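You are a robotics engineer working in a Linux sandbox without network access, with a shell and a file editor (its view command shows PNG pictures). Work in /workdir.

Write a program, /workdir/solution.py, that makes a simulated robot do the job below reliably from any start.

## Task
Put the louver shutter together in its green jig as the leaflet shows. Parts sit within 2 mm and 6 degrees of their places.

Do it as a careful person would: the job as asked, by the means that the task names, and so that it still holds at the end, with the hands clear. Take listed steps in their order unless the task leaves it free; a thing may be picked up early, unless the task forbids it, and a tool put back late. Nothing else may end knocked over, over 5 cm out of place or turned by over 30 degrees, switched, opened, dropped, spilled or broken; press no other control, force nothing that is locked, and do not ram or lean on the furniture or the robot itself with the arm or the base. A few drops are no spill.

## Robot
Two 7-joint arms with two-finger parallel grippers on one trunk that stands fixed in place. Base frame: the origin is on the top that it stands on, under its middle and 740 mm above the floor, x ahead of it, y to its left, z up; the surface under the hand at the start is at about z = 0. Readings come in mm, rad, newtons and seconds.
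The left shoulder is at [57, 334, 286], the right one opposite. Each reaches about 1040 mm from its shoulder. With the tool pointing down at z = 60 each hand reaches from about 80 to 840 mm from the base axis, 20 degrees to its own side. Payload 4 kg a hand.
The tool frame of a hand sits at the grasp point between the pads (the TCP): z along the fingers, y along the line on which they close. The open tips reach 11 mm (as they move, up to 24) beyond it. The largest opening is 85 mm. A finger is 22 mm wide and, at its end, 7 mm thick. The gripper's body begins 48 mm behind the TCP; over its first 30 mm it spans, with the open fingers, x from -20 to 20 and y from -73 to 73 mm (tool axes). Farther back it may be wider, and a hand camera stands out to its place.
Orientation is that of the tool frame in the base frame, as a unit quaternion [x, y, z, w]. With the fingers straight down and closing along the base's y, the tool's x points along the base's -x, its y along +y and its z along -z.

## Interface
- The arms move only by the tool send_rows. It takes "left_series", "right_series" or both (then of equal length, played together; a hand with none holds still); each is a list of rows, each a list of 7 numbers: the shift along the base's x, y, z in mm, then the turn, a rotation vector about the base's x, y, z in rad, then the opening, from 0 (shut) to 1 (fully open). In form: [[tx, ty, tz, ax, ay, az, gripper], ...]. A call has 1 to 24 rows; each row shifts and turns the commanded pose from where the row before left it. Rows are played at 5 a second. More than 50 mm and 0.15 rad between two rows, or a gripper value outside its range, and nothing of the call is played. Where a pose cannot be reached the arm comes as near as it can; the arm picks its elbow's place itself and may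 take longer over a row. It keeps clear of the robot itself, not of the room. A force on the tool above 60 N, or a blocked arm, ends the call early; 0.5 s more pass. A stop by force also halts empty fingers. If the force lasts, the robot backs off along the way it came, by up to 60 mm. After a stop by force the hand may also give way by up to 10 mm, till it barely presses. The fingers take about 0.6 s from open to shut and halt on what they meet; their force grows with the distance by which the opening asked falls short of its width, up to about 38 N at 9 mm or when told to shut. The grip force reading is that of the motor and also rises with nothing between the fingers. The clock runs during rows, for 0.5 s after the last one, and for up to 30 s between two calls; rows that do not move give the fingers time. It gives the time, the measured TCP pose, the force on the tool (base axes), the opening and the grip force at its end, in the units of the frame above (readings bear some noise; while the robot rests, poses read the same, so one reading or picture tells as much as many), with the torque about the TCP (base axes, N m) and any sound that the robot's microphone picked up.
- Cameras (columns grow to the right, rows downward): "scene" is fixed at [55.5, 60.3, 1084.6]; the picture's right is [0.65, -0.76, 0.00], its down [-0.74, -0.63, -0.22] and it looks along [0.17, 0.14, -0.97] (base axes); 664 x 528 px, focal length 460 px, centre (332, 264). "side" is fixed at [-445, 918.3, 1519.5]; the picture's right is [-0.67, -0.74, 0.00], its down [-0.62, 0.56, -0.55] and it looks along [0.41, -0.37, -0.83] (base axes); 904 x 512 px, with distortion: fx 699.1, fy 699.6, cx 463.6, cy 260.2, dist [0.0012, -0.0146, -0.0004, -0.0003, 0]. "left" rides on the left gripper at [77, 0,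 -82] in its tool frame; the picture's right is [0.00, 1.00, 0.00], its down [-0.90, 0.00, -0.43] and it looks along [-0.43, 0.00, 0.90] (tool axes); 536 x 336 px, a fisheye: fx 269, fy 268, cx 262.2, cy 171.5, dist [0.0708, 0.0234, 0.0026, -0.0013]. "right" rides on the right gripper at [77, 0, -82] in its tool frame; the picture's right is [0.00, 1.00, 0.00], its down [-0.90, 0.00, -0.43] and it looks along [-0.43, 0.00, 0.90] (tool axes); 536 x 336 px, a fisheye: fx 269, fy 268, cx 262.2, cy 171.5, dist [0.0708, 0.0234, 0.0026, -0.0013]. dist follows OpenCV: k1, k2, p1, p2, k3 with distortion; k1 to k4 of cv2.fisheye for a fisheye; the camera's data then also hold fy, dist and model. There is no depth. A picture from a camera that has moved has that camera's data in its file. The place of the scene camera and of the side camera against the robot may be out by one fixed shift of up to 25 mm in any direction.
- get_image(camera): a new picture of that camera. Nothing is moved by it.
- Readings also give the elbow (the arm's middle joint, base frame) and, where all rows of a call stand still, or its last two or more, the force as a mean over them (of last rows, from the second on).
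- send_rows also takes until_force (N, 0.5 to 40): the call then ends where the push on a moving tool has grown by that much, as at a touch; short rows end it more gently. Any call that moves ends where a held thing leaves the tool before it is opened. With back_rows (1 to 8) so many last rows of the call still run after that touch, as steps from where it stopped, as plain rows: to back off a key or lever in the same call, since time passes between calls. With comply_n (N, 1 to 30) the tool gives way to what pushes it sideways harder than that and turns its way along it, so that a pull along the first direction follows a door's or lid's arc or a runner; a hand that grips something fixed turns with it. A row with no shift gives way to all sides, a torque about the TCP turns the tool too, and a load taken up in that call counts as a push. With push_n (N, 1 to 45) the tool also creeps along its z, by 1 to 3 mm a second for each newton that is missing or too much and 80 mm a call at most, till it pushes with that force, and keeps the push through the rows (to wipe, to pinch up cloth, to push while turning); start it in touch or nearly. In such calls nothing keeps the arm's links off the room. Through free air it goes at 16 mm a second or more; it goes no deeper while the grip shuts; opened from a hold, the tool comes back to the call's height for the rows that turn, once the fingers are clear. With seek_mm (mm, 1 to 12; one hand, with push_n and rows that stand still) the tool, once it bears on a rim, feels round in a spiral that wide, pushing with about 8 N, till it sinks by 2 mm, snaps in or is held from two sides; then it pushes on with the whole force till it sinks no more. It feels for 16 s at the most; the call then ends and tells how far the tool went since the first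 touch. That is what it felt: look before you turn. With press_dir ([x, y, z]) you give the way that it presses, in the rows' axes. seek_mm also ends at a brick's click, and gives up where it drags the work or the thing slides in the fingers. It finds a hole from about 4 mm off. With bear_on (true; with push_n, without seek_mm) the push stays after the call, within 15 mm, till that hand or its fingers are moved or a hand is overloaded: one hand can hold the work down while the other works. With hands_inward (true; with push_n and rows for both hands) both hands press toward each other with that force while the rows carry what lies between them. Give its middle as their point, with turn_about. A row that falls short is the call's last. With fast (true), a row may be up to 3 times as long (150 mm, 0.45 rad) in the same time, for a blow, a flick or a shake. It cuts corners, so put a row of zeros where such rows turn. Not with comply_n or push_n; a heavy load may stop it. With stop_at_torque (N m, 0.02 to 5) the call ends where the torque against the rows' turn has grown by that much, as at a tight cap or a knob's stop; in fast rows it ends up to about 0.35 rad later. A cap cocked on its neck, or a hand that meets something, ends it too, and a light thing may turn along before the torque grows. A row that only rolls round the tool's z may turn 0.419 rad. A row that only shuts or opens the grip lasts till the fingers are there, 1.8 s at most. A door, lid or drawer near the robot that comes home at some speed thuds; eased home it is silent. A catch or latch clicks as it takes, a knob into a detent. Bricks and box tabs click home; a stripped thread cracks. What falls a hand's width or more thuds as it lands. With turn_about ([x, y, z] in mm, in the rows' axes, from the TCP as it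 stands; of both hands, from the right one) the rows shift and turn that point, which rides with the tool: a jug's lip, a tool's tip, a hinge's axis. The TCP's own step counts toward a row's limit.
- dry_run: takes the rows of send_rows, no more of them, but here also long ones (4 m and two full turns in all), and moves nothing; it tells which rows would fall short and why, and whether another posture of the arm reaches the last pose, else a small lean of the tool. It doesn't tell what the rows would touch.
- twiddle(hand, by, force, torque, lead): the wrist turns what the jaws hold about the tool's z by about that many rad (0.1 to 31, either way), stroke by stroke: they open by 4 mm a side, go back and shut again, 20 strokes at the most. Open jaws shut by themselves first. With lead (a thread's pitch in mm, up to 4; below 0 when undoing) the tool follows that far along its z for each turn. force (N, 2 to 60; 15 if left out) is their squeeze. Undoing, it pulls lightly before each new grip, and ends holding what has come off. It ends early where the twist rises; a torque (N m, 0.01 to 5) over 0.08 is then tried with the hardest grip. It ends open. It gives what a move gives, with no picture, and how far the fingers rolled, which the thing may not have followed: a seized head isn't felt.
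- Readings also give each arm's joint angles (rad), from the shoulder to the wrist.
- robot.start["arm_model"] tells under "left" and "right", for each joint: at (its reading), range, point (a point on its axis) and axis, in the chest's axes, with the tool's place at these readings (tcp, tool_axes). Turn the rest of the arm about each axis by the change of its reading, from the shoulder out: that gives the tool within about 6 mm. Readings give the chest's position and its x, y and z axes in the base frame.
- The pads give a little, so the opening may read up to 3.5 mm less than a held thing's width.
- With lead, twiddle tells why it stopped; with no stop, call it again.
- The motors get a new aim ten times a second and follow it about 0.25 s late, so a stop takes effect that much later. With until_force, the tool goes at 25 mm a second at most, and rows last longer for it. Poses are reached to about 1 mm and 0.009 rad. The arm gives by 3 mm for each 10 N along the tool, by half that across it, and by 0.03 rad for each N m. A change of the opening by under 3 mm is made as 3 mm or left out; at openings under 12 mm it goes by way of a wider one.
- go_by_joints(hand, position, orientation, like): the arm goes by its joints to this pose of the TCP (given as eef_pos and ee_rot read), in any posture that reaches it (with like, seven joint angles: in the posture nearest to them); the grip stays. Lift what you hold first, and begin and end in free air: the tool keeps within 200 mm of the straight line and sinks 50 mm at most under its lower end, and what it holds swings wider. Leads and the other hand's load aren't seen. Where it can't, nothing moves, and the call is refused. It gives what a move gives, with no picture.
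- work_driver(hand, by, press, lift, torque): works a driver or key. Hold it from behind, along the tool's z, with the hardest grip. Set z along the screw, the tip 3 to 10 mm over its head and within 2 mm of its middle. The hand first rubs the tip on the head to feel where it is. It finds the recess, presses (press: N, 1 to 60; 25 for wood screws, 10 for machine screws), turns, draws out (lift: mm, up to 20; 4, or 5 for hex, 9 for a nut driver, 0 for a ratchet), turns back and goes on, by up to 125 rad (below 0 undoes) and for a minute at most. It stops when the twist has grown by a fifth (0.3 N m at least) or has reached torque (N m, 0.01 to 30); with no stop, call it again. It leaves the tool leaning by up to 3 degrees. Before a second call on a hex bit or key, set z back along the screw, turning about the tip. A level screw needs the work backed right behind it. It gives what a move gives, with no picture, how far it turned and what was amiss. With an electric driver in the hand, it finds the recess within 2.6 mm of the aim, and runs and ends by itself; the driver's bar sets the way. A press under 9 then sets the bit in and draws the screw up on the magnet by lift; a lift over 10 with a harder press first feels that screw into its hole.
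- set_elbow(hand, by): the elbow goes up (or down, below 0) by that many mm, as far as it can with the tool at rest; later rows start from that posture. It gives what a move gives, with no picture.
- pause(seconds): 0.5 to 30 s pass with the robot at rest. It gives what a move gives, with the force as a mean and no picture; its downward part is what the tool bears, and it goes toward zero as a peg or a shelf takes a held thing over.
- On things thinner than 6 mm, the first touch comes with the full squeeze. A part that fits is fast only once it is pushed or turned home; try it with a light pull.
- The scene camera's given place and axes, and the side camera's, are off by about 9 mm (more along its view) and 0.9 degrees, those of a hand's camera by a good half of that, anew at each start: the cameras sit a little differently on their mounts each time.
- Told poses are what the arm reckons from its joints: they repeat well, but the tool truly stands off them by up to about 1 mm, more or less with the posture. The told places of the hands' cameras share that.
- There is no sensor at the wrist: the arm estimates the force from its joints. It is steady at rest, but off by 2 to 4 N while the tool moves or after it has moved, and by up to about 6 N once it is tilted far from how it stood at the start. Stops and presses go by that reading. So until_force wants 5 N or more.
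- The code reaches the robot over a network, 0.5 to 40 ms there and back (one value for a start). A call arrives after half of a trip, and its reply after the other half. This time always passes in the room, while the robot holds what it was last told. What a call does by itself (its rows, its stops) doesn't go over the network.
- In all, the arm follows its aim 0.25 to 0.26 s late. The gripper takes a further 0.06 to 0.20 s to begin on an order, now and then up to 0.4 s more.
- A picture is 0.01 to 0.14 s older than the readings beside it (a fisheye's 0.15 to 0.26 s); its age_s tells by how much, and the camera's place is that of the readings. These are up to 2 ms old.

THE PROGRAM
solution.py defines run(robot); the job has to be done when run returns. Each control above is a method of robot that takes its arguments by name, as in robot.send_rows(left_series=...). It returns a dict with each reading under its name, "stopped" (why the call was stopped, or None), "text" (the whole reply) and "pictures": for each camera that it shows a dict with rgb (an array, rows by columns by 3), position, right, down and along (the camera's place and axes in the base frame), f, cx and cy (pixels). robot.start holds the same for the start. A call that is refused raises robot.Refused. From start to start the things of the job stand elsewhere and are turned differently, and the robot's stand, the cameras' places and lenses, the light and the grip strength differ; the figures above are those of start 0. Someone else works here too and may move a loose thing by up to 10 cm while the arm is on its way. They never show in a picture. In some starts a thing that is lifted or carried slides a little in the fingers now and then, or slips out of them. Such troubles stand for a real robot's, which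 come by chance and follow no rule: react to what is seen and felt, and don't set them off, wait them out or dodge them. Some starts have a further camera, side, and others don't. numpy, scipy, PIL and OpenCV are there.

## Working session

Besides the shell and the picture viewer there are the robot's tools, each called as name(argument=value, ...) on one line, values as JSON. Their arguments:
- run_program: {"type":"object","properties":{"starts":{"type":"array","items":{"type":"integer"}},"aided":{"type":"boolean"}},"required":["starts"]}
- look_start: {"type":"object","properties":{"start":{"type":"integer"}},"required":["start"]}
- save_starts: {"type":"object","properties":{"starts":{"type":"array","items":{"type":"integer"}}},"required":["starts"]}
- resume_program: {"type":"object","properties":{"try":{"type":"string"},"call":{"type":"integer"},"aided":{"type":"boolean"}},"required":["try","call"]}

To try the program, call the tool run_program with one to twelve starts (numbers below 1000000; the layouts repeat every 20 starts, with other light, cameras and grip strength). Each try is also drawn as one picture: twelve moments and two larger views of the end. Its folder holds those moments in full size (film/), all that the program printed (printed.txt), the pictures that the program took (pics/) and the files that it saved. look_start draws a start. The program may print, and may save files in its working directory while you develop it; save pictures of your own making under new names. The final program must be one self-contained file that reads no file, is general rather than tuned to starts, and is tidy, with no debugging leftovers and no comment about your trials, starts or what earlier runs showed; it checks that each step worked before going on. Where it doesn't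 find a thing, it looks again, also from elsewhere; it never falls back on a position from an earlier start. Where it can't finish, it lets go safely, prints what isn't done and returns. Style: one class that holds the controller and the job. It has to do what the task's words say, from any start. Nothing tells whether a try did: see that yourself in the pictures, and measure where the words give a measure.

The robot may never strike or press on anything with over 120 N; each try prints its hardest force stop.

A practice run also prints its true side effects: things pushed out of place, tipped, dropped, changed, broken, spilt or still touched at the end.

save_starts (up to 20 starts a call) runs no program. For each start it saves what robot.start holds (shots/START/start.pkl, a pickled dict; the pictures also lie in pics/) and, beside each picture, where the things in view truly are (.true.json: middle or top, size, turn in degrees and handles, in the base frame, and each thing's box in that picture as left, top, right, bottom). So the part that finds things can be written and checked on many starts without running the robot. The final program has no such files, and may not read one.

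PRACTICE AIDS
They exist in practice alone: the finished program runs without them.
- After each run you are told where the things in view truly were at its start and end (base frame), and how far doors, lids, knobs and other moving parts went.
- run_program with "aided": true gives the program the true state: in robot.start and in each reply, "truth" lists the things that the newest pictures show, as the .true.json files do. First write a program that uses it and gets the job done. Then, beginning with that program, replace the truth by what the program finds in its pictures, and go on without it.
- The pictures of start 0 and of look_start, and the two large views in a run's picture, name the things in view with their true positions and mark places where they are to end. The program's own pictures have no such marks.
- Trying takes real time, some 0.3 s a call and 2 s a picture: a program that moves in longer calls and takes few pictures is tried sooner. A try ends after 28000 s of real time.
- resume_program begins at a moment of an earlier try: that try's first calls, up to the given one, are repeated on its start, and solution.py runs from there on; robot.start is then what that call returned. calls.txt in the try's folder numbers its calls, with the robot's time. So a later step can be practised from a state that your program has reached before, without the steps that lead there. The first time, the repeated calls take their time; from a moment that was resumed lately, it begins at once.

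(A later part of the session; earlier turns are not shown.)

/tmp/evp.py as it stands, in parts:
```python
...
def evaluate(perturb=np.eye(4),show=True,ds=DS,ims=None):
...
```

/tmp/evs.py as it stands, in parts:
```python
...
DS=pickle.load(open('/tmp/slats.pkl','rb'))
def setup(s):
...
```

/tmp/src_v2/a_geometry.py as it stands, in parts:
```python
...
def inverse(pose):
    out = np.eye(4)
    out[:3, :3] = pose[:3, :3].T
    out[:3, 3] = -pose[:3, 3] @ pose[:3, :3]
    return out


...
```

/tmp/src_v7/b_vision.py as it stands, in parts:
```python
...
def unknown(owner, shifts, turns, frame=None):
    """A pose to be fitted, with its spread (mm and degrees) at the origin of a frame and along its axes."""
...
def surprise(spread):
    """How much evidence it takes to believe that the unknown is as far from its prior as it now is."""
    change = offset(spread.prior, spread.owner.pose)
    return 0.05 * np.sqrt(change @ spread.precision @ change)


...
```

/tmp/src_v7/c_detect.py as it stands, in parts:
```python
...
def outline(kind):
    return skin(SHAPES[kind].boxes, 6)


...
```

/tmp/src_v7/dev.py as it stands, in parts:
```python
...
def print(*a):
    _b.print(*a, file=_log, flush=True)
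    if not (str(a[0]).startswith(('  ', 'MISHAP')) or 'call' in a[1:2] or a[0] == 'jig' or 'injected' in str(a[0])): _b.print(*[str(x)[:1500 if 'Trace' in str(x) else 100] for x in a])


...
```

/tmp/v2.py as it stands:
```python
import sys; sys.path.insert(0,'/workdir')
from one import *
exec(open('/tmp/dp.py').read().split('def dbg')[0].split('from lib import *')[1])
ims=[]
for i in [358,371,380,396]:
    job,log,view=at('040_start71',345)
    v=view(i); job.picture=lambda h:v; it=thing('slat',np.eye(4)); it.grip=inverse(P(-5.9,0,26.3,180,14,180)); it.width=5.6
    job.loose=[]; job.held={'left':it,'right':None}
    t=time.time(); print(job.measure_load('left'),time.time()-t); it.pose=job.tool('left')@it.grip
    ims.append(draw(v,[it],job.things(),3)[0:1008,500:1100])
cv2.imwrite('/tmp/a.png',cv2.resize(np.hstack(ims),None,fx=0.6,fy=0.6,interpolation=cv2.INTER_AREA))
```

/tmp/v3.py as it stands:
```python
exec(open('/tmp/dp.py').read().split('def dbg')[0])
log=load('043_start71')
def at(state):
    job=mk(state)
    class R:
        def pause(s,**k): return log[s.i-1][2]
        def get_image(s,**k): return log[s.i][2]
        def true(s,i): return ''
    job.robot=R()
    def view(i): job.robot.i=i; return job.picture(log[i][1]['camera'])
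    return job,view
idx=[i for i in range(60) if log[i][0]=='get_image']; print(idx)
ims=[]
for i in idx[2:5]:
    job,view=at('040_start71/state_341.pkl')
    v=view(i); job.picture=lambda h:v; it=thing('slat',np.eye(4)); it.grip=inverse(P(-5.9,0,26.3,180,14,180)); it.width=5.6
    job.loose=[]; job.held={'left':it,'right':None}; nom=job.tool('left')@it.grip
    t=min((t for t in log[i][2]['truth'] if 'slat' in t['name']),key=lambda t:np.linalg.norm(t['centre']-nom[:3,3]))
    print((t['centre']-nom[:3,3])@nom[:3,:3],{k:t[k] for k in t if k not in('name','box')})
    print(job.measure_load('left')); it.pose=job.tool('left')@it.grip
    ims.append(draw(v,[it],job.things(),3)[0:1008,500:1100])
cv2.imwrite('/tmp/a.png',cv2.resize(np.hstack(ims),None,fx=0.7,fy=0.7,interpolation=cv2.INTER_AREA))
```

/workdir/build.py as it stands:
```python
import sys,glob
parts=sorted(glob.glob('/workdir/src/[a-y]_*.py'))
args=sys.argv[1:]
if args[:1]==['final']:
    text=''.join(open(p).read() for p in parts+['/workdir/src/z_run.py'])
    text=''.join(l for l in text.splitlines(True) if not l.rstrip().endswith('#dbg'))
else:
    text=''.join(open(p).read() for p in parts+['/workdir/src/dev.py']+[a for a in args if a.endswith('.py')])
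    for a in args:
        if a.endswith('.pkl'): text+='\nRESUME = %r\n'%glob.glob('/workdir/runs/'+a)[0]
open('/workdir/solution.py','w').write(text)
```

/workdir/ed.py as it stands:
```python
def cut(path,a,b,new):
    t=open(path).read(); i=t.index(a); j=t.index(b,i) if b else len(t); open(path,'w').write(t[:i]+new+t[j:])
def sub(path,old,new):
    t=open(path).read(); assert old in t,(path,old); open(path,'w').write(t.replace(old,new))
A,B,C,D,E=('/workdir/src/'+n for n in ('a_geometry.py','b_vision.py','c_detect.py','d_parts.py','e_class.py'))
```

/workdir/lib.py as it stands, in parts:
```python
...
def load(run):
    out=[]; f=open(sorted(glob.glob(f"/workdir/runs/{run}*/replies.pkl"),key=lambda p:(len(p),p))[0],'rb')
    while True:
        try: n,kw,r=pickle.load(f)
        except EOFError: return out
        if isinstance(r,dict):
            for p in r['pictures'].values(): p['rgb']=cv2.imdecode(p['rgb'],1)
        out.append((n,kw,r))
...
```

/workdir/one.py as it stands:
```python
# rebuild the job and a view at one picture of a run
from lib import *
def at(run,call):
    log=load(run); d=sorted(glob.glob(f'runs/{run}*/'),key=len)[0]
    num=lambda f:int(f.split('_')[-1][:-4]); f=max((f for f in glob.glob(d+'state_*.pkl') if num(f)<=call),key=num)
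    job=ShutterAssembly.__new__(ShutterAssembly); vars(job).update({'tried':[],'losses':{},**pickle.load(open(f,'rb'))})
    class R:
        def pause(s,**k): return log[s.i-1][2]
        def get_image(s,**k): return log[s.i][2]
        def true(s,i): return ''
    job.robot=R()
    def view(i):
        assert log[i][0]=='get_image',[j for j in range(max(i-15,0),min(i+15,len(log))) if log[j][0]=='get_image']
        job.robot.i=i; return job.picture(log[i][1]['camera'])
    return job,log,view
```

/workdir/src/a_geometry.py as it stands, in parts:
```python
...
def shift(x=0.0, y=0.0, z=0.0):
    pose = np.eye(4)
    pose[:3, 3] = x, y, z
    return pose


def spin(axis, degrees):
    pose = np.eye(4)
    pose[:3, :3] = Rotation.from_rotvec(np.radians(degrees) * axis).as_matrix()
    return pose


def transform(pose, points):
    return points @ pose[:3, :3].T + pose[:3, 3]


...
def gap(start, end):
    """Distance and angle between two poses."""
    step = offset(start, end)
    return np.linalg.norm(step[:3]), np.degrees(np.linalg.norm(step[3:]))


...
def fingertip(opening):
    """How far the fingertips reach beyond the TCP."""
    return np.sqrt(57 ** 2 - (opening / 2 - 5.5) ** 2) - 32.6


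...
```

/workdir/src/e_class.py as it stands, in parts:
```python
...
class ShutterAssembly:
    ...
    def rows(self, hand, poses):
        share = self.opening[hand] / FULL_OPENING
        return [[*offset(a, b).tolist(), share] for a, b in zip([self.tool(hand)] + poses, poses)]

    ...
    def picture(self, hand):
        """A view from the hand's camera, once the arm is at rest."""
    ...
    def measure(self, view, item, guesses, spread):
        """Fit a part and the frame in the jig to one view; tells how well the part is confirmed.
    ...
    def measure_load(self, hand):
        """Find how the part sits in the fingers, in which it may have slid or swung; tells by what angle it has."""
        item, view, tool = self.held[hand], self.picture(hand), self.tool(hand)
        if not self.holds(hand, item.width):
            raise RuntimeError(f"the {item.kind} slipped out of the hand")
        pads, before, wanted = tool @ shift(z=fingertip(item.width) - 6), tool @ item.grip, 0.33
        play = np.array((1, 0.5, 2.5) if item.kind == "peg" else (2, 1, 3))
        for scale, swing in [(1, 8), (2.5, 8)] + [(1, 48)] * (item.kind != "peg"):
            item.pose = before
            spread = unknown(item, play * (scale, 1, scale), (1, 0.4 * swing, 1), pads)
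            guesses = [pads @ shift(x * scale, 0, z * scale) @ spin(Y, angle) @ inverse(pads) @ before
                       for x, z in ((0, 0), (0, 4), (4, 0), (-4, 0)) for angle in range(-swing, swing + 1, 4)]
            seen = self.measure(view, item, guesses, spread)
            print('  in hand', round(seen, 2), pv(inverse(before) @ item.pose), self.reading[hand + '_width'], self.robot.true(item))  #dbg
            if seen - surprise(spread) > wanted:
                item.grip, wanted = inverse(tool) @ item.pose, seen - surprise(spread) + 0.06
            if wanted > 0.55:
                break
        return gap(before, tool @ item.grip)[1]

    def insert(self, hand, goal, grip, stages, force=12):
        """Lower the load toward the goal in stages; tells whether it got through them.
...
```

```bash
cd /workdir; (python3 /tmp/evp.py | awk '$5==-15' ) & (python3 /tmp/evs.py > /tmp/evs.out); wait; cat /tmp/evs.out; python3 /tmp/v2.py; python3 /tmp/v3.py
```

```text
40 032_start21 254 r -15 tip [ 0.9 -0.2 -1.1] cen [ 0.7 -0.1 -1.1] true [1.6 0.2 0.8] tilt [-0.5  0.2] 0 0.62
52 032_start33 238 l -15 tip [ 0.4  0.4 -0.3] cen [ 0.2  0.4 -0.3] true [ 0.6 -0.1  0.2] tilt [-0.7 -0.2] 0 0.75
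58 033_start22 342 l -15 tip [-3.3  1.   0.2] cen [-1.6  1.   0.1] true [-0.2  0.8  0. ] tilt [ 5.1 -0.1] 1 0.67
71 034_start45 272 r -15 tip [-0.1 -0.3 -0.8] cen [ 0.1 -0.1 -0.8] true [ 1.5 -0.   0.4] tilt [0.7 0.7] 1 0.83
77 035_start60 319 r -15 tip [-3.1  0.5  0.3] cen [-1.4  0.4  0.2] true [nan nan nan] tilt [ 5.2 -0.2] None 0.54
78 035_start60 365 r -15 tip [-3.8  0.2 -0.4] cen [-1.4  0.1 -0.5] true [nan nan nan] tilt [ 7.1 -0.4] None 0.6
83 035_start61 259 r -15 tip [ 0.2 -0.3 -0.3] cen [ 0.1 -0.4 -0.3] true [nan nan nan] tilt [-0.4 -0.4] None 0.56
96 035_start65 207 r -15 tip [ 0.3  0.2 -1.3] cen [ 0.5  0.3 -1.3] true [nan nan nan] tilt [0.5 0.6] None 0.46
4 021_start1 411 left lean 14 [ 2.  -0.1  1.2  1.5  0.8 14. ] 0.85 (0.3 -0.4 1.0 | -0.1 4.0 -0.3)
9 021_start1 535 right lean 20 [ 2.3 -0.2  1.5  3.   0.6 20. ] 0.59 (-0.5 -0.1 0.6 | 0.5 -12.3 -0.4)
37 022_start3 603 right lean 26 [-0.7 -0.9 -2.3  0.8  0.7 26. ] 0.69 (-1.5 0.8 5.5 | 0.0 -1.6 -0.0)
38 022_start3 640 right lean 14 [-1.9  0.5 -3.2 -0.5  0.7 14. ] 0.73 (2.3 -0.5 3.0 | 1.3 -1.5 -0.1)
45 022_start3 761 right lean 14 [ -2.4  -0.1  11.6 -14.    0.6  14. ] 0.64 (1.8 -0.5 1.0 | -0.1 -12.0 0.6)
46 022_start8 292 right lean 14 [ 0.  -0.9 -3.6 -3.3  0.7 14. ] 0.65 (0.7 0.8 3.4 | 0.6 1.6 -0.4)
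51 022_start8 403 right lean 14 [ 0.3  0.5 -3.6 -1.9  0.7 14. ] 0.66 (-1.6 -0.2 3.5 | -0.5 -1.0 -0.5)
52 022_start8 420 right lean 14 [-0.4  0.5 -4.8  0.5  0.7 14. ] 0.69 (-1.8 -0.5 4.7 | -0.1 -1.2 -0.4)
60 022_start8 639 right lean 14 [ 0.3 -0.7 -2.7  0.6  0.6 14. ] 0.58 (1.3 0.4 2.1 | 0.4 -0.2 -0.4)
62 022_start8 670 right lean 14 [ 1.9 -0.7  0.4 -4.9  0.7 14. ] 0.68 (0.5 0.5 -1.0 | 0.2 -3.8 -1.1)
173 033_start25 794 left lean 14 [-3.7 -0.1 -0.7 -3.8  0.7 14. ] 0.74 (-3.7 -0.0 1.1 | 0.3 -6.8 -0.3)
174 033_start25 811 left lean 14 [-3.6  0.7  3.2 -1.6  0.6 14. ] 0.61 (-3.5 -0.1 -1.1 | -0.2 -2.7 -0.2)
180 033_start25 1129 left lean 14 [-1.1  0.3 -2.2 -2.3  0.8 14. ] 0.78 (-1.5 -0.2 2.3 | -0.8 -4.1 0.1)
183 033_start27 779 left lean 14 [ 0.5  0.8  3.4 -0.3  0.7 14. ] 0.7 (-0.1 -0.6 -0.9 | -0.6 -5.2 -0.1)
187 033_start27 992 left lean 14 [-0.6  0.1 -2.7  2.4  0.5 14. ] 0.5 (-0.9 -0.4 1.9 | -0.7 2.7 -0.0)
188 033_start27 1007 left lean 14 [-2.8  0.1  9.9 21.6  0.7 14. ] 0.67 (-1.3 -0.3 -11.6 | -0.0 7.3 0.0)
189 033_start27 1022 left lean 14 [-0.3 -0.1 -0.1  5.9  0.8 14. ] 0.81 (-2.2 -0.2 -0.9 | -0.1 20.7 -0.3)
190 033_start27 1041 left lean 14 [-0.8  0.  -0.5  6.8  0.7 14. ] 0.75 (-2.1 -0.1 -0.8 | -0.0 20.4 -0.1)
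191 033_start27 1072 left lean 14 [ 0.8  0.7  2.7 -5.3  0.6 14. ] 0.57 (0.1 -0.3 -0.7 | 0.0 2.3 -0.1)
192 033_start27 1086 left lean 14 [-2.8  0.4  4.3 12.   0.6 14. ] 0.61 (3.2 -0.4 -0.8 | -0.2 1.1 -0.3)
193 033_start27 1129 left lean 14 [-0.4  0.7  2.4 -1.5  0.6 14. ] 0.61 (0.3 -0.1 0.1 | -0.0 5.7 -0.0)
194 033_start27 1142 left lean 14 [ 2.7  0.3  2.7 -9.3  0.6 14. ] 0.55 (-1.8 -0.4 -0.6 | -0.2 0.1 -0.2)
lean 14.0 173 mean [ 0.33  0.03  0.21 -0.48  0.77] sd [0.89 0.53 1.65 2.65 0.09] bad 6
lean 20.0 27 mean [ 0.13 -0.13 -0.21 -0.12  0.76] sd [0.72 0.63 1.   1.07 0.06] bad 1
lean 26.0 3 mean [-0.07 -0.76 -1.45  0.06  0.7 ] sd [0.74 0.27 0.72 1.18 0.01] bad 0
  in hand 0.31 (1.2 -0.5 -0.0 | 0.1 6.0 0.3) 5.9 
  in hand 0.4 (-2.5 0.2 12.7 | -0.1 2.0 0.4) 5.9 
  in hand 0.56 (-6.4 0.1 1.9 | -0.5 33.3 -0.1) 5.9 
33.27595421441055 1.1476449966430664
  in hand 0.33 (2.7 -0.5 5.7 | -0.2 0.5 0.5) 5.9 
  in hand 0.35 (0.0 -0.4 12.7 | -0.3 -1.2 0.4) 5.9 
  in hand 0.59 (-4.3 -0.2 -0.8 | 0.4 32.4 0.2) 5.9 
32.38804769579293 1.2119150161743164
  in hand 0.31 (-0.4 -0.8 -2.7 | -0.3 8.5 0.2) 5.9 
  in hand 0.35 (7.0 -1.0 3.1 | -0.2 -2.0 0.7) 5.9 
  in hand 0.67 (-3.1 -0.0 -1.0 | 0.2 31.7 0.0) 5.9 
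31.705142515772394 1.2010705471038818
  in hand 0.42 (6.1 -1.2 -2.7 | -0.5 -12.3 1.3) 5.9 
  in hand 0.55 (-2.0 -0.1 18.4 | -1.1 5.4 0.1) 5.9 
  in hand 0.61 (-1.3 -0.3 1.5 | 0.5 17.8 0.7) 5.9 
17.78439390006971 1.2440359592437744
[5, 12, 16, 25, 37, 46]
[-2.61  0.18  0.83] {'centre': [284.0, -3.0, 65.0], 'size': [26.0, 137.0, 6.0], 'yaw': -58.0, 'tilt': 49, 'foot_top_z': [34.0, 95.0]}
  in hand 0.37 (-0.2 -0.3 4.9 | 0.1 -4.6 0.0) 5.9 
  in hand 0.61 (-0.8 0.3 22.9 | -1.5 2.4 -0.4) 5.9 
  in hand 0.56 (-2.2 -0.2 0.3 | 0.3 22.3 -0.5) 5.9 
2.8160423432131076
[-2.67 -0.12  0.95] {'centre': [293.0, -4.0, 65.0], 'size': [26.0, 137.0, 6.0], 'yaw': -86.0, 'tilt': 48, 'foot_top_z': [52.0, 79.0]}
  in hand 0.53 (-0.2 -0.2 2.4 | 0.0 12.9 -0.5) 5.9 
  in hand 0.58 (-2.7 -0.3 13.2 | -1.2 8.5 -1.1) 5.9 
  in hand 0.55 (-4.2 0.3 1.5 | -1.4 19.6 -0.6) 5.9 
8.607644488780036
[-2.82  0.27  0.75] {'centre': [292.0, 1.0, 63.0], 'size': [26.0, 137.0, 6.0], 'yaw': -69.0, 'tilt': 48, 'foot_top_z': [40.0, 86.0]}
  in hand 0.5 (2.6 -0.5 4.8 | -0.4 10.8 -0.5) 5.9 
  in hand 0.61 (-1.3 0.1 21.6 | -1.7 2.1 -0.8) 5.9 
  in hand 0.46 (-4.9 0.5 0.7 | -1.4 23.9 -0.5) 5.9 
2.77327593216202
```

```bash
cd /workdir; cat > /tmp/evs2.py <<'EOF'
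exec(open('/tmp/evs.py').read().split('def evaluate')[0])
part=int(sys.argv[1]); out={}
for k,s in enumerate(DS):
    if k%2!=part: continue
    job,it,tool,g=setup(s); view=job.picture(s['hand']); t=s['truth']
    pads,before=tool@shift(z=fingertip(5.6)-6),tool@it.grip; play=np.array((2,1,3)); rows=[]
    for scale,swing in ((1,8),(1,48),(2.5,8),(1.7,8),(1,24)):
        it.pose=before
        spread=unknown(it,play*(scale,1,scale),(1,0.4*swing,1),pads)
        guesses=[pads@shift(x*scale,0,z*scale)@spin(Y,a)@inverse(pads)@before for x,z in ((0,0),(0,4),(4,0),(-4,0)) for a in range(-swing,swing+1,4)]
        seen=job.measure(view,it,guesses,spread); p=it.pose
        d=(np.array(t['centre'])-p[:3,3])@p[:3,:3]; z=transform(p,outline('slat'))[:,2]
        dz=(t['foot_top_z'][1]-t['foot_top_z'][0])-(z.max()-z.min())
        rows.append([seen,surprise(spread),d[0],d[2],dz,gap(before,p)[1],gap(before,p)[0]])
    out[k]=np.array(rows)
pickle.dump(out,open(f'/tmp/evs2_{part}.pkl','wb'))
EOF
time (python3 /tmp/evs2.py 0 & python3 /tmp/evs2.py 1; wait)
cat > /tmp/evs3.py <<'EOF'
import pickle,numpy as np
np.set_printoptions(precision=2,suppress=True,linewidth=150)
R={**pickle.load(open('/tmp/evs2_0.pkl','rb')),**pickle.load(open('/tmp/evs2_1.pkl','rb'))}
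def rule(order,margin,stop,show=False):
    res=[]
    for k,r in sorted(R.items()):
        want,best=0.33,r[0]
        for n in order:
            if r[n,0]-r[n,1]>want: best,want=r[n],r[n,0]-r[n,1]+margin
            if r[n,0]>stop: break
        res.append(best)
        if show and (abs(best[2])>2 or abs(best[3])>3 or abs(best[4])>5): print(k,best); print(r)
    res=np.array(res); print(order,margin,stop,'sd',res[:,2:5].std(0),'bad',(np.abs(res[:,2])>2).sum(),(np.abs(res[:,3])>3).sum(),(np.abs(res[:,4])>5).sum())
for order in ((0,),(0,1),(0,2),(0,1,2),(0,1,3),(0,4,3),(0,3,1)):
    for margin,stop in ((0.03,0.6),(0.06,0.6),(0.1,0.6),(0.06,0.65)): rule(order,margin,stop)
EOF
python3 /tmp/evs3.py
```

```text
(0,) 0.03 0.6 sd [0.94 1.22 2.63] bad 6 7 6
(0,) 0.06 0.6 sd [0.94 1.22 2.63] bad 6 7 6
(0,) 0.1 0.6 sd [0.94 1.22 2.63] bad 6 7 6
(0,) 0.06 0.65 sd [0.94 1.22 2.63] bad 6 7 6
(0, 1) 0.03 0.6 sd [0.92 1.39 2.06] bad 5 8 5
(0, 1) 0.06 0.6 sd [0.92 1.42 1.97] bad 5 8 5
(0, 1) 0.1 0.6 sd [0.92 1.42 1.97] bad 5 8 5
(0, 1) 0.06 0.65 sd [0.87 1.4  1.94] bad 3 7 5
(0, 2) 0.03 0.6 sd [1.06 1.97 2.4 ] bad 9 12 7
(0, 2) 0.06 0.6 sd [0.95 1.91 2.36] bad 8 11 6
(0, 2) 0.1 0.6 sd [0.93 1.76 2.44] bad 7 10 6
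(0, 2) 0.06 0.65 sd [1.09 1.98 2.59] bad 9 12 7
(0, 1, 2) 0.03 0.6 sd [1.03 1.47 2.1 ] bad 6 9 6
(0, 1, 2) 0.06 0.6 sd [0.92 1.42 1.97] bad 5 8 5
(0, 1, 2) 0.1 0.6 sd [0.92 1.42 1.97] bad 5 8 5
(0, 1, 2) 0.06 0.65 sd [0.87 1.4  1.94] bad 3 7 5
(0, 1, 3) 0.03 0.6 sd [0.92 1.39 2.06] bad 5 8 5
(0, 1, 3) 0.06 0.6 sd [0.92 1.42 1.97] bad 5 8 5
(0, 1, 3) 0.1 0.6 sd [0.92 1.42 1.97] bad 5 8 5
(0, 1, 3) 0.06 0.65 sd [0.87 1.4  1.94] bad 3 7 5
(0, 4, 3) 0.03 0.6 sd [0.91 1.25 2.17] bad 6 8 5
(0, 4, 3) 0.06 0.6 sd [0.9  1.16 2.22] bad 6 7 5
(0, 4, 3) 0.1 0.6 sd [0.9  1.17 2.22] bad 6 7 5
(0, 4, 3) 0.06 0.65 sd [0.97 1.21 2.27] bad 7 7 6
(0, 3, 1) 0.03 0.6 sd [0.85 1.13 1.73] bad 4 7 4
(0, 3, 1) 0.06 0.6 sd [0.85 1.17 1.62] bad 4 7 4
(0, 3, 1) 0.1 0.6 sd [0.85 1.17 1.62] bad 4 7 4
(0, 3, 1) 0.06 0.65 sd [0.85 1.19 1.61] bad 3 6 4
real	3m47.460s
user	7m19.572s
sys	0m6.473s
```

```bash
cd /workdir; cat > /tmp/e2.py <<'EOF'
import sys; sys.path.insert(0,'/workdir')
from ed import *
sub(E,'[(1, 8), (2.5, 8)] + [(1, 48)] * (item.kind != "peg")','[(1, 8), (1.7, 8)] + [(1, 48)] * (item.kind != "peg")')
sub(E,'''            if wanted > 0.55:
                break
        return gap''','''            if seen > 0.63:
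                break
        return gap''')
EOF
python3 /tmp/e2.py; python3 build.py; cat > /tmp/evp2.py <<'EOF'
exec(open('/tmp/evp.py').read().split("if __name__")[0])
pv_=shift(z=fingertip(9.7)-6)
for name,p in (('none',np.eye(4)),('z-5',shift(z=-5)),('x4',shift(x=4)),('rot10',pv_@spin(Y,10)@inverse(pv_))):
    print(name); evaluate(p,show=False,ds=DS[::2])
EOF
(python3 /tmp/evp2.py > /tmp/evp2.out) & (python3 /tmp/v2.py; python3 /tmp/v3.py); wait; cat /tmp/evp2.out
```

```text
  in hand 0.31 (1.2 -0.5 -0.0 | 0.1 6.0 0.3) 5.9 
  in hand 0.4 (-2.4 0.2 12.5 | -0.1 2.0 0.4) 5.9 
  in hand 0.56 (-6.4 0.1 1.9 | -0.5 33.3 -0.1) 5.9 
33.270373251920844 1.2519593238830566
  in hand 0.33 (2.7 -0.5 5.7 | -0.2 0.5 0.5) 5.9 
  in hand 0.37 (2.5 -0.3 5.9 | -0.0 0.7 0.2) 5.9 
  in hand 0.59 (-4.3 -0.2 -0.8 | 0.4 32.4 0.2) 5.9 
32.37545580966421 1.2532532215118408
  in hand 0.31 (-0.4 -0.8 -2.7 | -0.3 8.5 0.2) 5.9 
  in hand 0.35 (6.7 -0.8 3.4 | -0.2 -1.9 0.8) 5.9 
  in hand 0.67 (-3.1 -0.0 -1.0 | 0.2 31.7 0.0) 5.9 
31.686399348849577 1.3107647895812988
  in hand 0.42 (6.1 -1.2 -2.7 | -0.5 -12.3 1.3) 5.9 
  in hand 0.58 (-1.3 -0.0 17.4 | -1.0 4.9 0.3) 5.9 
  in hand 0.61 (-1.3 -0.3 1.5 | 0.5 17.8 0.7) 5.9 
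17.786026243621503 1.3422520160675049
[5, 12, 16, 25, 37, 46]
[-2.61  0.18  0.83] {'centre': [284.0, -3.0, 65.0], 'size': [26.0, 137.0, 6.0], 'yaw': -58.0, 'tilt': 49, 'foot_top_z': [34.0, 95.0]}
  in hand 0.37 (-0.2 -0.3 4.9 | 0.1 -4.6 0.0) 5.9 
  in hand 0.59 (-0.6 -0.3 18.1 | -1.2 7.0 -0.9) 5.9 
  in hand 0.56 (-2.2 -0.2 0.3 | 0.3 22.2 -0.5) 5.9 
22.251333506733168
[-2.67 -0.12  0.95] {'centre': [293.0, -4.0, 65.0], 'size': [26.0, 137.0, 6.0], 'yaw': -86.0, 'tilt': 48, 'foot_top_z': [52.0, 79.0]}
  in hand 0.53 (-0.2 -0.2 2.4 | 0.0 12.9 -0.5) 5.9 
  in hand 0.57 (-1.9 -0.1 11.9 | -0.9 7.9 -0.8) 5.9 
  in hand 0.55 (-4.2 0.3 1.5 | -1.4 19.6 -0.6) 5.9 
19.633705345818562
[-2.82  0.27  0.75] {'centre': [292.0, 1.0, 63.0], 'size': [26.0, 137.0, 6.0], 'yaw': -69.0, 'tilt': 48, 'foot_top_z': [40.0, 86.0]}
  in hand 0.5 (2.6 -0.5 4.8 | -0.4 10.8 -0.5) 5.9 
  in hand 0.58 (-0.4 0.5 20.3 | -1.5 1.5 -0.3) 5.9 
  in hand 0.46 (-4.9 0.5 0.7 | -1.4 23.9 -0.5) 5.9 
2.114570809821292
none
lean -15.0 5 
 mean [-1.09  0.3  -0.57 -0.33  0.32 -0.62  0.63  0.32  0.34  2.29  0.01  0.62] 
 sd   [2.   0.39 0.55 0.97 0.36 0.52 0.74 0.35 0.34 3.19 0.34 0.09]
lean 0.0 22 
 mean [-0.19  0.01  0.36 -0.14 -0.    0.36 -0.25 -0.04 -0.09  0.17 -0.02  0.78] 
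 sd   [0.36 0.49 0.67 0.23 0.43 0.67 0.77 0.5  0.47 0.51 0.39 0.05]
lean 15.0 23 
 mean [-0.1  -0.02  0.4  -0.02  0.03  0.39  0.55 -0.14  0.02  0.24  0.19  0.86] 
 sd   [0.39 0.46 0.67 0.19 0.38 0.67 0.5  0.41 0.52 0.73 0.43 0.03]
z-5
lean -15.0 5 
 mean [-0.78  0.3   0.76  0.1   0.34  0.71  0.63  0.32  0.34  2.65  0.05  0.62] 
 sd   [2.   0.38 0.57 0.98 0.34 0.51 0.74 0.35 0.34 3.25 0.38 0.09]
lean 0.0 22 
 mean [ 0.4   0.02  1.45  0.6   0.    1.44 -0.25 -0.04 -0.09  0.63 -0.03  0.78] 
 sd   [0.33 0.48 0.63 0.23 0.43 0.63 0.77 0.5  0.47 0.41 0.38 0.06]
lean 15.0 23 
 mean [ 0.68 -0.01  1.25  0.94  0.04  1.25  0.55 -0.14  0.02  0.8   0.19  0.85] 
 sd   [0.35 0.45 0.7  0.15 0.38 0.7  0.5  0.41 0.52 0.75 0.43 0.03]
x4
lean -15.0 5 
 mean [0.56 0.07 3.61 1.59 0.15 3.56 0.63 0.32 0.34 3.09 0.19 0.61] 
 sd   [1.61 0.34 0.35 0.79 0.21 0.32 0.74 0.35 0.34 2.53 0.57 0.1 ]
lean 0.0 22 
 mean [ 1.84  0.03  3.97  2.61  0.02  3.95 -0.25 -0.04 -0.09  2.33 -0.03  0.76] 
 sd   [0.35 0.51 0.58 0.24 0.44 0.58 0.77 0.5  0.47 0.45 0.43 0.07]
lean 15.0 23 
 mean [ 2.41  0.    3.14  3.31  0.05  3.11  0.55 -0.14  0.02  2.71  0.18  0.86] 
 sd   [0.37 0.46 0.69 0.18 0.38 0.69 0.5  0.41 0.52 0.72 0.44 0.02]
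rot10
lean -15.0 5 
 mean [ 2.74  0.19  0.09  0.77  0.24 -0.06  0.63  0.32  0.34 -6.    0.09  0.55] 
 sd   [1.99 0.29 1.04 0.93 0.34 0.95 0.74 0.35 0.34 3.84 0.29 0.15]
lean 0.0 22 
 mean [-0.2  -0.01 -0.21 -0.55 -0.02 -0.21 -0.25 -0.04 -0.09 -1.04 -0.03  0.77] 
 sd   [0.32 0.48 0.69 0.21 0.4  0.69 0.77 0.5  0.47 0.44 0.37 0.07]
lean 15.0 23 
 mean [-0.04 -0.02 -0.06 -0.54  0.03 -0.07  0.55 -0.14  0.02 -1.48  0.17  0.84] 
 sd   [0.42 0.46 0.67 0.21 0.37 0.67 0.5  0.41 0.52 0.78 0.41 0.03]
```

```bash
cd /workdir; python3 build.py; cp -r src /tmp/src_v8; grep -c RESUME solution.py; cat lg.sh
```

```text
3
#!/bin/bash
d=${1:+/workdir/runs/$1/}; d=${d:-$(ls -d /workdir/runs/*/ | tail -1)}; echo $d
grep -v "${2:-insert\|elbow\|in hand\|look 0.[789]\|gripped\|^   \[}" $d/log.txt | cut -c1-${W:-200}
```

run_program(starts=[74,75,76,77,78,79,80,81])

```text
start 74: the program ran to its end; ended at 920 s after 613 calls; force stops 0; side effects: none; picture: runs/044_start74/film.png
truly, at the start (base frame, mm): hinge stile middle [370.0, 258.0, 14.0], turned 175.0 degrees; plain stile middle [490.0, 335.0, 14.0], turned 178.0 degrees; shutter rail middle [309.0, -496.0, 14.0], turned 61.0 degrees; cover strip middle [357.0, 398.0, 5.0], turned 0.0 degrees; shutter rail middle [481.0, -373.0, 14.0], turned 14.0 degrees; cover strip middle [254.0, 484.0, 5.0], turned 8.0 degrees; corner peg middle [465.0, 50.0, 19.0], turned -127.0 degrees; corner peg middle [488.0, 173.0, 19.0], turned -140.0 degrees; corner peg middle [620.0, -321.0, 19.0], turned -87.0 degrees; corner peg middle [490.0, 97.0, 19.0], turned 158.0 degrees; louver slat middle [302.0, -226.0, 22.0], turned -90.0 degrees; louver slat middle [302.0, -254.0, 22.0], turned -90.0 degrees; louver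 slat middle [302.0, -282.0, 22.0], turned -90.0 degrees; louver slat middle [302.0, -310.0, 22.0], turned -90.0 degrees; louver slat middle [302.0, -338.0, 22.0], turned -90.0 degrees; louver slat middle [302.0, -366.0, 22.0], turned -90.0 degrees
truly, at the end (base frame, mm): hinge stile middle [256.0, 20.0, 26.0], turned -90.0 degrees; plain stile middle [415.0, 20.0, 26.0], turned -90.0 degrees; shutter rail middle [338.0, -110.0, 26.0], turned 90.0 degrees; cover strip middle [415.0, 20.0, 45.0], turned -89.0 degrees; shutter rail middle [336.0, 150.0, 26.0], turned 90.0 degrees; cover strip middle [259.0, 20.0, 45.0], turned -90.0 degrees; corner peg middle [259.0, 150.0, 34.0], turned -100.0 degrees; corner peg middle [415.0, 150.0, 34.0], turned -123.0 degrees; corner peg middle [416.0, -110.0, 34.0], turned -19.0 degrees; corner peg middle [259.0, -110.0, 34.0], turned 58.0 degrees; louver slat middle [338.0, 106.0, 28.0], turned -90.0 degrees; louver slat middle [337.0, 77.0, 28.0], turned -90.0 degrees; louver slat middle [338.0, 48.0, 28.0], turned -90.0 degrees; louver slat middle [337.0, 19.0, 28.0], turned -90.0 degrees; louver slat middle [338.0, -10.0, 28.0], turned -90.0 degrees; louver slat middle [338.0, -39.0, 28.0], turned -90.0 degrees
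cover 1: the cover is not where it was
The shutter is together.
calls 613 real 583 cpu 76 robot t 920.1

start 75: the program ran to its end; ended at 960 s after 641 calls; force stops 0; side effects: none; picture: runs/044_start75/film.png
truly, at the start (base frame, mm): hinge stile middle [395.0, 255.0, 14.0], turned 178.0 degrees; plain stile middle [518.0, 338.0, 14.0], turned 1.0 degrees; shutter rail middle [458.0, -273.0, 14.0], turned 6.0 degrees; cover strip middle [386.0, 399.0, 5.0], turned -3.0 degrees; shutter rail middle [260.0, -482.0, 14.0], turned -64.0 degrees; cover strip middle [300.0, 505.0, 5.0], turned -1.0 degrees; corner peg middle [465.0, -149.0, 19.0], turned 127.0 degrees; corner peg middle [315.0, -162.0, 19.0], turned -150.0 degrees; corner peg middle [504.0, 143.0, 19.0], turned 161.0 degrees; corner peg middle [519.0, -338.0, 19.0], turned -89.0 degrees; louver slat middle [302.0, -226.0, 22.0], turned -90.0 degrees; louver slat middle [302.0, -254.0, 22.0], turned -90.0 degrees; louver slat middle [302.0, -282.0, 22.0], turned -90.0 degrees; louver slat middle [302.0, -310.0, 22.0], turned -90.0 degrees; louver slat middle [302.0, -338.0, 22.0], turned -90.0 degrees; louver slat middle [302.0, -366.0, 22.0], turned -90.0 degrees
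truly, at the end (base frame, mm): hinge stile middle [256.0, 20.0, 26.0], turned -90.0 degrees; plain stile middle [415.0, 20.0, 26.0], turned -90.0 degrees; shutter rail middle [338.0, 150.0, 26.0], turned -90.0 degrees; cover strip middle [415.0, 19.0, 45.0], turned -90.0 degrees; shutter rail middle [337.0, -110.0, 26.0], turned -90.0 degrees; cover strip middle [259.0, 20.0, 45.0], turned -90.0 degrees; corner peg middle [415.0, 150.0, 34.0], turned 79.0 degrees; corner peg middle [259.0, -110.0, 34.0], turned -145.0 degrees; corner peg middle [259.0, 150.0, 34.0], turned 146.0 degrees; corner peg middle [415.0, -111.0, 34.0], turned -33.0 degrees; louver slat middle [336.0, 107.0, 28.0], turned -90.0 degrees; louver slat middle [336.0, 78.0, 28.0], turned -90.0 degrees; louver slat middle [338.0, 49.0, 28.0], turned -90.0 degrees; louver slat middle [336.0, 20.0, 28.0], turned -90.0 degrees; louver slat middle [338.0, -9.0, 28.0], turned -90.0 degrees; louver slat middle [338.0, -38.0, 28.0], turned -90.0 degrees
The shutter is together.
calls 641 real 592 cpu 77 robot t 960.0

start 76: the program ran to its end; ended at 923 s after 629 calls; force stops 0; side effects: none; picture: runs/044_start76/film.png
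truly, at the start (base frame, mm): hinge stile middle [169.0, 228.0, 14.0], turned -173.0 degrees; plain stile middle [268.0, 302.0, 14.0], turned 179.0 degrees; shutter rail middle [427.0, -360.0, 14.0], turned -2.0 degrees; cover strip middle [493.0, 393.0, 5.0], turned -15.0 degrees; shutter rail middle [523.0, -352.0, 14.0], turned -11.0 degrees; cover strip middle [461.0, 528.0, 5.0], turned 178.0 degrees; corner peg middle [487.0, 79.0, 19.0], turned 30.0 degrees; corner peg middle [381.0, -159.0, 19.0], turned 53.0 degrees; corner peg middle [511.0, -222.0, 19.0], turned -168.0 degrees; corner peg middle [210.0, -5.0, 19.0], turned 113.0 degrees; louver slat middle [302.0, -226.0, 22.0], turned -90.0 degrees; louver slat middle [302.0, -254.0, 22.0], turned -90.0 degrees; louver slat middle [302.0, -282.0, 22.0], turned -90.0 degrees; louver slat middle [302.0, -310.0, 22.0], turned -90.0 degrees; louver slat middle [302.0, -338.0, 22.0], turned -90.0 degrees; louver slat middle [302.0, -366.0, 22.0], turned -90.0 degrees
truly, at the end (base frame, mm): hinge stile middle [256.0, 20.0, 26.0], turned -90.0 degrees; plain stile middle [415.0, 20.0, 26.0], turned -90.0 degrees; shutter rail middle [337.0, 150.0, 26.0], turned 90.0 degrees; cover strip middle [416.0, 19.0, 45.0], turned -90.0 degrees; shutter rail middle [338.0, -111.0, 26.0], turned -90.0 degrees; cover strip middle [259.0, 20.0, 45.0], turned 90.0 degrees; corner peg middle [415.0, 150.0, 34.0], turned 57.0 degrees; corner peg middle [259.0, -110.0, 34.0], turned 169.0 degrees; corner peg middle [415.0, -111.0, 34.0], turned -168.0 degrees; corner peg middle [259.0, 149.0, 34.0], turned 100.0 degrees; louver slat middle [337.0, 106.0, 28.0], turned -90.0 degrees; louver slat middle [337.0, 77.0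, 28.0], turned -90.0 degrees; louver slat middle [336.0, 48.0, 28.0], turned -90.0 degrees; louver slat middle [338.0, 19.0, 28.0], turned -90.0 degrees; louver slat middle [338.0, -10.0, 28.0], turned -90.0 degrees; louver slat middle [337.0, -39.0, 28.0], turned -90.0 degrees
The shutter is together.
calls 629 real 612 cpu 77 robot t 923.0

start 77: the program ran to its end; ended at 1037 s after 695 calls; force stops 0; side effects: none; picture: runs/044_start77/film.png
truly, at the start (base frame, mm): hinge stile middle [331.0, 248.0, 14.0], turned -180.0 degrees; plain stile middle [357.0, 326.0, 14.0], turned 179.0 degrees; shutter rail middle [595.0, -239.0, 14.0], turned -98.0 degrees; cover strip middle [310.0, 379.0, 5.0], turned 0.0 degrees; shutter rail middle [491.0, -408.0, 14.0], turned 37.0 degrees; cover strip middle [440.0, 512.0, 5.0], turned -15.0 degrees; corner peg middle [503.0, 102.0, 19.0], turned -163.0 degrees; corner peg middle [524.0, 207.0, 19.0], turned 157.0 degrees; corner peg middle [492.0, 44.0, 19.0], turned 122.0 degrees; corner peg middle [157.0, -205.0, 19.0], turned 68.0 degrees; louver slat middle [302.0, -226.0, 22.0], turned -90.0 degrees; louver slat middle [302.0, -254.0, 22.0], turned -90.0 degrees; louver slat middle [302.0, -282.0, 22.0], turned -90.0 degrees; louver slat middle [302.0, -310.0, 22.0], turned -90.0 degrees; louver slat middle [302.0, -338.0, 22.0], turned -90.0 degrees; louver slat middle [302.0, -366.0, 22.0], turned -90.0 degrees
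truly, at the end (base frame, mm): hinge stile middle [256.0, 20.0, 26.0], turned -90.0 degrees; plain stile middle [415.0, 20.0, 26.0], turned -90.0 degrees; shutter rail middle [337.0, -110.0, 26.0], turned 90.0 degrees; cover strip middle [415.0, 20.0, 45.0], turned -90.0 degrees; shutter rail middle [337.0, 150.0, 26.0], turned 90.0 degrees; cover strip middle [259.0, 20.0, 45.0], turned -90.0 degrees; corner peg middle [259.0, 150.0, 34.0], turned -123.0 degrees; corner peg middle [415.0, 150.0, 34.0], turned -169.0 degrees; corner peg middle [416.0, -110.0, 34.0], turned 98.0 degrees; corner peg middle [259.0, -111.0, 34.0], turned 79.0 degrees; louver slat middle [338.0, 106.0, 28.0], turned -90.0 degrees; louver slat middle [338.0, 77.0, 28.0], turned -90.0 degrees; louver slat middle [338.0, 48.0, 28.0], turned -90.0 degrees; louver slat middle [338.0, 19.0, 28.0], turned -90.0 degrees; louver slat middle [337.0, -10.0, 28.0], turned -90.0 degrees; louver slat middle [338.0, -39.0, 28.0], turned -90.0 degrees
The shutter is together.
calls 695 real 630 cpu 79 robot t 1036.5

start 78: the program ran to its end; ended at 932 s after 636 calls; force stops 0; side effects: none; picture: runs/044_start78/film.png
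truly, at the start (base frame, mm): hinge stile middle [371.0, 126.0, 14.0], turned -6.0 degrees; plain stile middle [261.0, 232.0, 14.0], turned 178.0 degrees; shutter rail middle [432.0, -410.0, 14.0], turned 0.0 degrees; cover strip middle [359.0, 291.0, 5.0], turned -2.0 degrees; shutter rail middle [494.0, -397.0, 14.0], turned -179.0 degrees; cover strip middle [375.0, 394.0, 5.0], turned -2.0 degrees; corner peg middle [461.0, 214.0, 19.0], turned 165.0 degrees; corner peg middle [453.0, -555.0, 19.0], turned 28.0 degrees; corner peg middle [392.0, -432.0, 19.0], turned -63.0 degrees; corner peg middle [488.0, 4.0, 19.0], turned 136.0 degrees; louver slat middle [302.0, -326.0, 22.0], turned -90.0 degrees; louver slat middle [302.0, -354.0, 22.0], turned -90.0 degrees; louver slat middle [302.0, -382.0, 22.0], turned -90.0 degrees; louver slat middle [302.0, -410.0, 22.0], turned -90.0 degrees; louver slat middle [302.0, -438.0, 22.0], turned -90.0 degrees; louver slat middle [302.0, -466.0, 22.0], turned -90.0 degrees
truly, at the end (base frame, mm): hinge stile middle [256.0, -80.0, 26.0], turned -90.0 degrees; plain stile middle [416.0, -80.0, 26.0], turned -90.0 degrees; shutter rail middle [337.0, 50.0, 26.0], turned 90.0 degrees; cover strip middle [415.0, -81.0, 45.0], turned -90.0 degrees; shutter rail middle [338.0, -210.0, 26.0], turned -90.0 degrees; cover strip middle [259.0, -79.0, 45.0], turned -90.0 degrees; corner peg middle [415.0, 50.0, 34.0], turned 124.0 degrees; corner peg middle [416.0, -210.0, 34.0], turned 56.0 degrees; corner peg middle [259.0, -210.0, 34.0], turned 11.0 degrees; corner peg middle [259.0, 50.0, 34.0], turned -168.0 degrees; louver slat middle [337.0, 7.0, 28.0], turned -90.0 degrees; louver slat middle [338.0, -22.0,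 28.0], turned -90.0 degrees; louver slat middle [338.0, -51.0, 28.0], turned -90.0 degrees; louver slat middle [338.0, -80.0, 28.0], turned -90.0 degrees; louver slat middle [337.0, -109.0, 28.0], turned -90.0 degrees; louver slat middle [338.0, -138.0, 28.0], turned -90.0 degrees
The shutter is together.
calls 636 real 589 cpu 74 robot t 932.0

start 79: the program ran to its end; ended at 992 s after 649 calls; force stops 0; side effects: none; picture: runs/044_start79/film.png
truly, at the start (base frame, mm): hinge stile middle [360.0, 241.0, 14.0], turned -178.0 degrees; plain stile middle [319.0, 317.0, 14.0], turned 176.0 degrees; shutter rail middle [369.0, -475.0, 14.0], turned 106.0 degrees; cover strip middle [361.0, 381.0, 5.0], turned 1.0 degrees; shutter rail middle [515.0, -344.0, 14.0], turned -179.0 degrees; cover strip middle [334.0, 477.0, 5.0], turned 170.0 degrees; corner peg middle [495.0, 112.0, 19.0], turned 116.0 degrees; corner peg middle [415.0, -343.0, 19.0], turned 173.0 degrees; corner peg middle [363.0, -177.0, 19.0], turned -70.0 degrees; corner peg middle [629.0, -282.0, 19.0], turned 155.0 degrees; louver slat middle [302.0, -226.0, 22.0], turned -90.0 degrees; louver slat middle [302.0, -254.0, 22.0], turned -90.0 degrees; louver slat middle [302.0, -282.0, 22.0], turned -90.0 degrees; louver slat middle [302.0, -310.0, 22.0], turned -90.0 degrees; louver slat middle [302.0, -338.0, 22.0], turned -90.0 degrees; louver slat middle [302.0, -366.0, 22.0], turned -90.0 degrees
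truly, at the end (base frame, mm): hinge stile middle [256.0, 20.0, 26.0], turned -90.0 degrees; plain stile middle [415.0, 20.0, 26.0], turned -90.0 degrees; shutter rail middle [337.0, -110.0, 26.0], turned 90.0 degrees; cover strip middle [416.0, 20.0, 45.0], turned -90.0 degrees; shutter rail middle [338.0, 150.0, 26.0], turned -90.0 degrees; cover strip middle [259.0, 21.0, 45.0], turned 90.0 degrees; corner peg middle [259.0, 150.0, 34.0], turned 101.0 degrees; corner peg middle [415.0, -110.0, 34.0], turned 146.0 degrees; corner peg middle [259.0, -110.0, 34.0], turned -57.0 degrees; corner peg middle [415.0, 150.0, 34.0], turned -146.0 degrees; louver slat middle [338.0, 107.0, 28.0], turned -90.0 degrees; louver slat middle [338.0, 78.0, 28.0], turned -90.0 degrees; louver slat middle [337.0, 49.0, 28.0], turned -90.0 degrees; louver slat middle [337.0, 20.0, 28.0], turned -90.0 degrees; louver slat middle [338.0, -9.0, 28.0], turned -90.0 degrees; louver slat middle [338.0, -38.0, 28.0], turned -90.0 degrees
plain stile: the left hand did not get through: stopped in row 6 (left hand): the held thing left th
cover 2: the left hand did not get through: stopped in row 4 (left hand): the held thing left the to
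The shutter is together.
calls 649 real 626 cpu 82 robot t 992.4

start 80: the program ran to its end; ended at 1022 s after 667 calls; force stops 0; side effects: none; picture: runs/044_start80/film.png
truly, at the start (base frame, mm): hinge stile middle [205.0, 453.0, 14.0], turned 174.0 degrees; plain stile middle [284.0, 532.0, 14.0], turned 177.0 degrees; shutter rail middle [339.0, -200.0, 14.0], turned 176.0 degrees; cover strip middle [277.0, 590.0, 5.0], turned 0.0 degrees; shutter rail middle [520.0, -81.0, 14.0], turned -79.0 degrees; cover strip middle [319.0, 653.0, 5.0], turned 0.0 degrees; corner peg middle [336.0, -14.0, 19.0], turned 83.0 degrees; corner peg middle [262.0, 12.0, 19.0], turned 154.0 degrees; corner peg middle [366.0, -59.0, 19.0], turned 104.0 degrees; corner peg middle [349.0, 18.0, 19.0], turned -73.0 degrees; louver slat middle [202.0, -26.0, 22.0], turned -90.0 degrees; louver slat middle [202.0, -54.0, 22.0], turned -90.0 degrees; louver slat middle [202.0, -82.0, 22.0], turned -90.0 degrees; louver slat middle [202.0, -110.0, 22.0], turned -90.0 degrees; louver slat middle [202.0, -138.0, 22.0], turned -90.0 degrees; louver slat middle [202.0, -166.0, 22.0], turned -90.0 degrees
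truly, at the end (base frame, mm): hinge stile middle [156.0, 220.0, 26.0], turned -90.0 degrees; plain stile middle [315.0, 220.0, 26.0], turned -90.0 degrees; shutter rail middle [236.0, 90.0, 26.0], turned -90.0 degrees; cover strip middle [315.0, 219.0, 45.0], turned -90.0 degrees; shutter rail middle [237.0, 350.0, 26.0], turned 90.0 degrees; cover strip middle [159.0, 220.0, 45.0], turned -90.0 degrees; corner peg middle [315.0, 350.0, 34.0], turned 147.0 degrees; corner peg middle [159.0, 350.0, 34.0], turned 33.0 degrees; corner peg middle [315.0, 90.0, 34.0], turned 123.0 degrees; corner peg middle [159.0, 90.0, 34.0], turned -56.0 degrees; louver slat middle [237.0, 307.0, 28.0], turned -90.0 degrees; louver slat middle [238.0, 278.0, 28.0], turned -90.0 degrees; louver slat middle [238.0, 249.0, 28.0], turned -90.0 degrees; louver slat middle [238.0, 220.0, 28.0], turned -90.0 degrees; louver slat middle [237.0, 191.0, 28.0], turned -90.0 degrees; louver slat middle [237.0, 162.0, 28.0], turned -90.0 degrees
hinge stile: the hinge stile is not where it was
The shutter is together.
calls 667 real 627 cpu 84 robot t 1021.6

start 81: the program ran to its end; ended at 1218 s after 829 calls; force stops 0; side effects: none; picture: runs/044_start81/film.png
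truly, at the start (base frame, mm): hinge stile middle [379.0, 398.0, 14.0], turned -178.0 degrees; plain stile middle [485.0, 473.0, 14.0], turned -4.0 degrees; shutter rail middle [419.0, -162.0, 14.0], turned 4.0 degrees; cover strip middle [393.0, 536.0, 5.0], turned 1.0 degrees; shutter rail middle [554.0, -214.0, 14.0], turned 139.0 degrees; cover strip middle [295.0, 620.0, 5.0], turned 168.0 degrees; corner peg middle [430.0, -40.0, 19.0], turned -44.0 degrees; corner peg middle [111.0, -21.0, 19.0], turned 143.0 degrees; corner peg middle [355.0, -31.0, 19.0], turned -152.0 degrees; corner peg middle [315.0, -16.0, 19.0], turned 136.0 degrees; louver slat middle [302.0, -76.0, 22.0], turned -90.0 degrees; louver slat middle [302.0, -104.0, 22.0], turned -90.0 degrees; louver slat middle [302.0, -132.0, 22.0], turned -90.0 degrees; louver slat middle [302.0, -160.0, 22.0], turned -90.0 degrees; louver slat middle [302.0, -188.0, 22.0], turned -90.0 degrees; louver slat middle [302.0, -216.0, 22.0], turned -90.0 degrees
truly, at the end (base frame, mm): hinge stile middle [256.0, 170.0, 26.0], turned -90.0 degrees; plain stile middle [415.0, 170.0, 26.0], turned -90.0 degrees; shutter rail middle [338.0, 300.0, 26.0], turned -90.0 degrees; cover strip middle [415.0, 170.0, 45.0], turned -90.0 degrees; shutter rail middle [338.0, 39.0, 26.0], turned 90.0 degrees; cover strip middle [259.0, 170.0, 45.0], turned 90.0 degrees; corner peg middle [415.0, 300.0, 34.0], turned -56.0 degrees; corner peg middle [416.0, 39.0, 34.0], turned 169.0 degrees; corner peg middle [259.0, 40.0, 34.0], turned -123.0 degrees; corner peg middle [259.0, 300.0, 34.0], turned 169.0 degrees; louver slat middle [337.0, 257.0, 28.0], turned -90.0 degrees; louver slat middle [338.0, 228.0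, 28.0], turned -90.0 degrees; louver slat middle [338.0, 199.0, 28.0], turned -90.0 degrees; louver slat middle [338.0, 170.0, 28.0], turned -90.0 degrees; louver slat middle [337.0, 141.0, 28.0], turned -90.0 degrees; louver slat middle [338.0, 112.0, 28.0], turned -90.0 degrees
rail 2: the rail is not where it was
slat 7: it is not in its place
The shutter is together.
calls 829 real 744 cpu 99 robot t 1217.8
```

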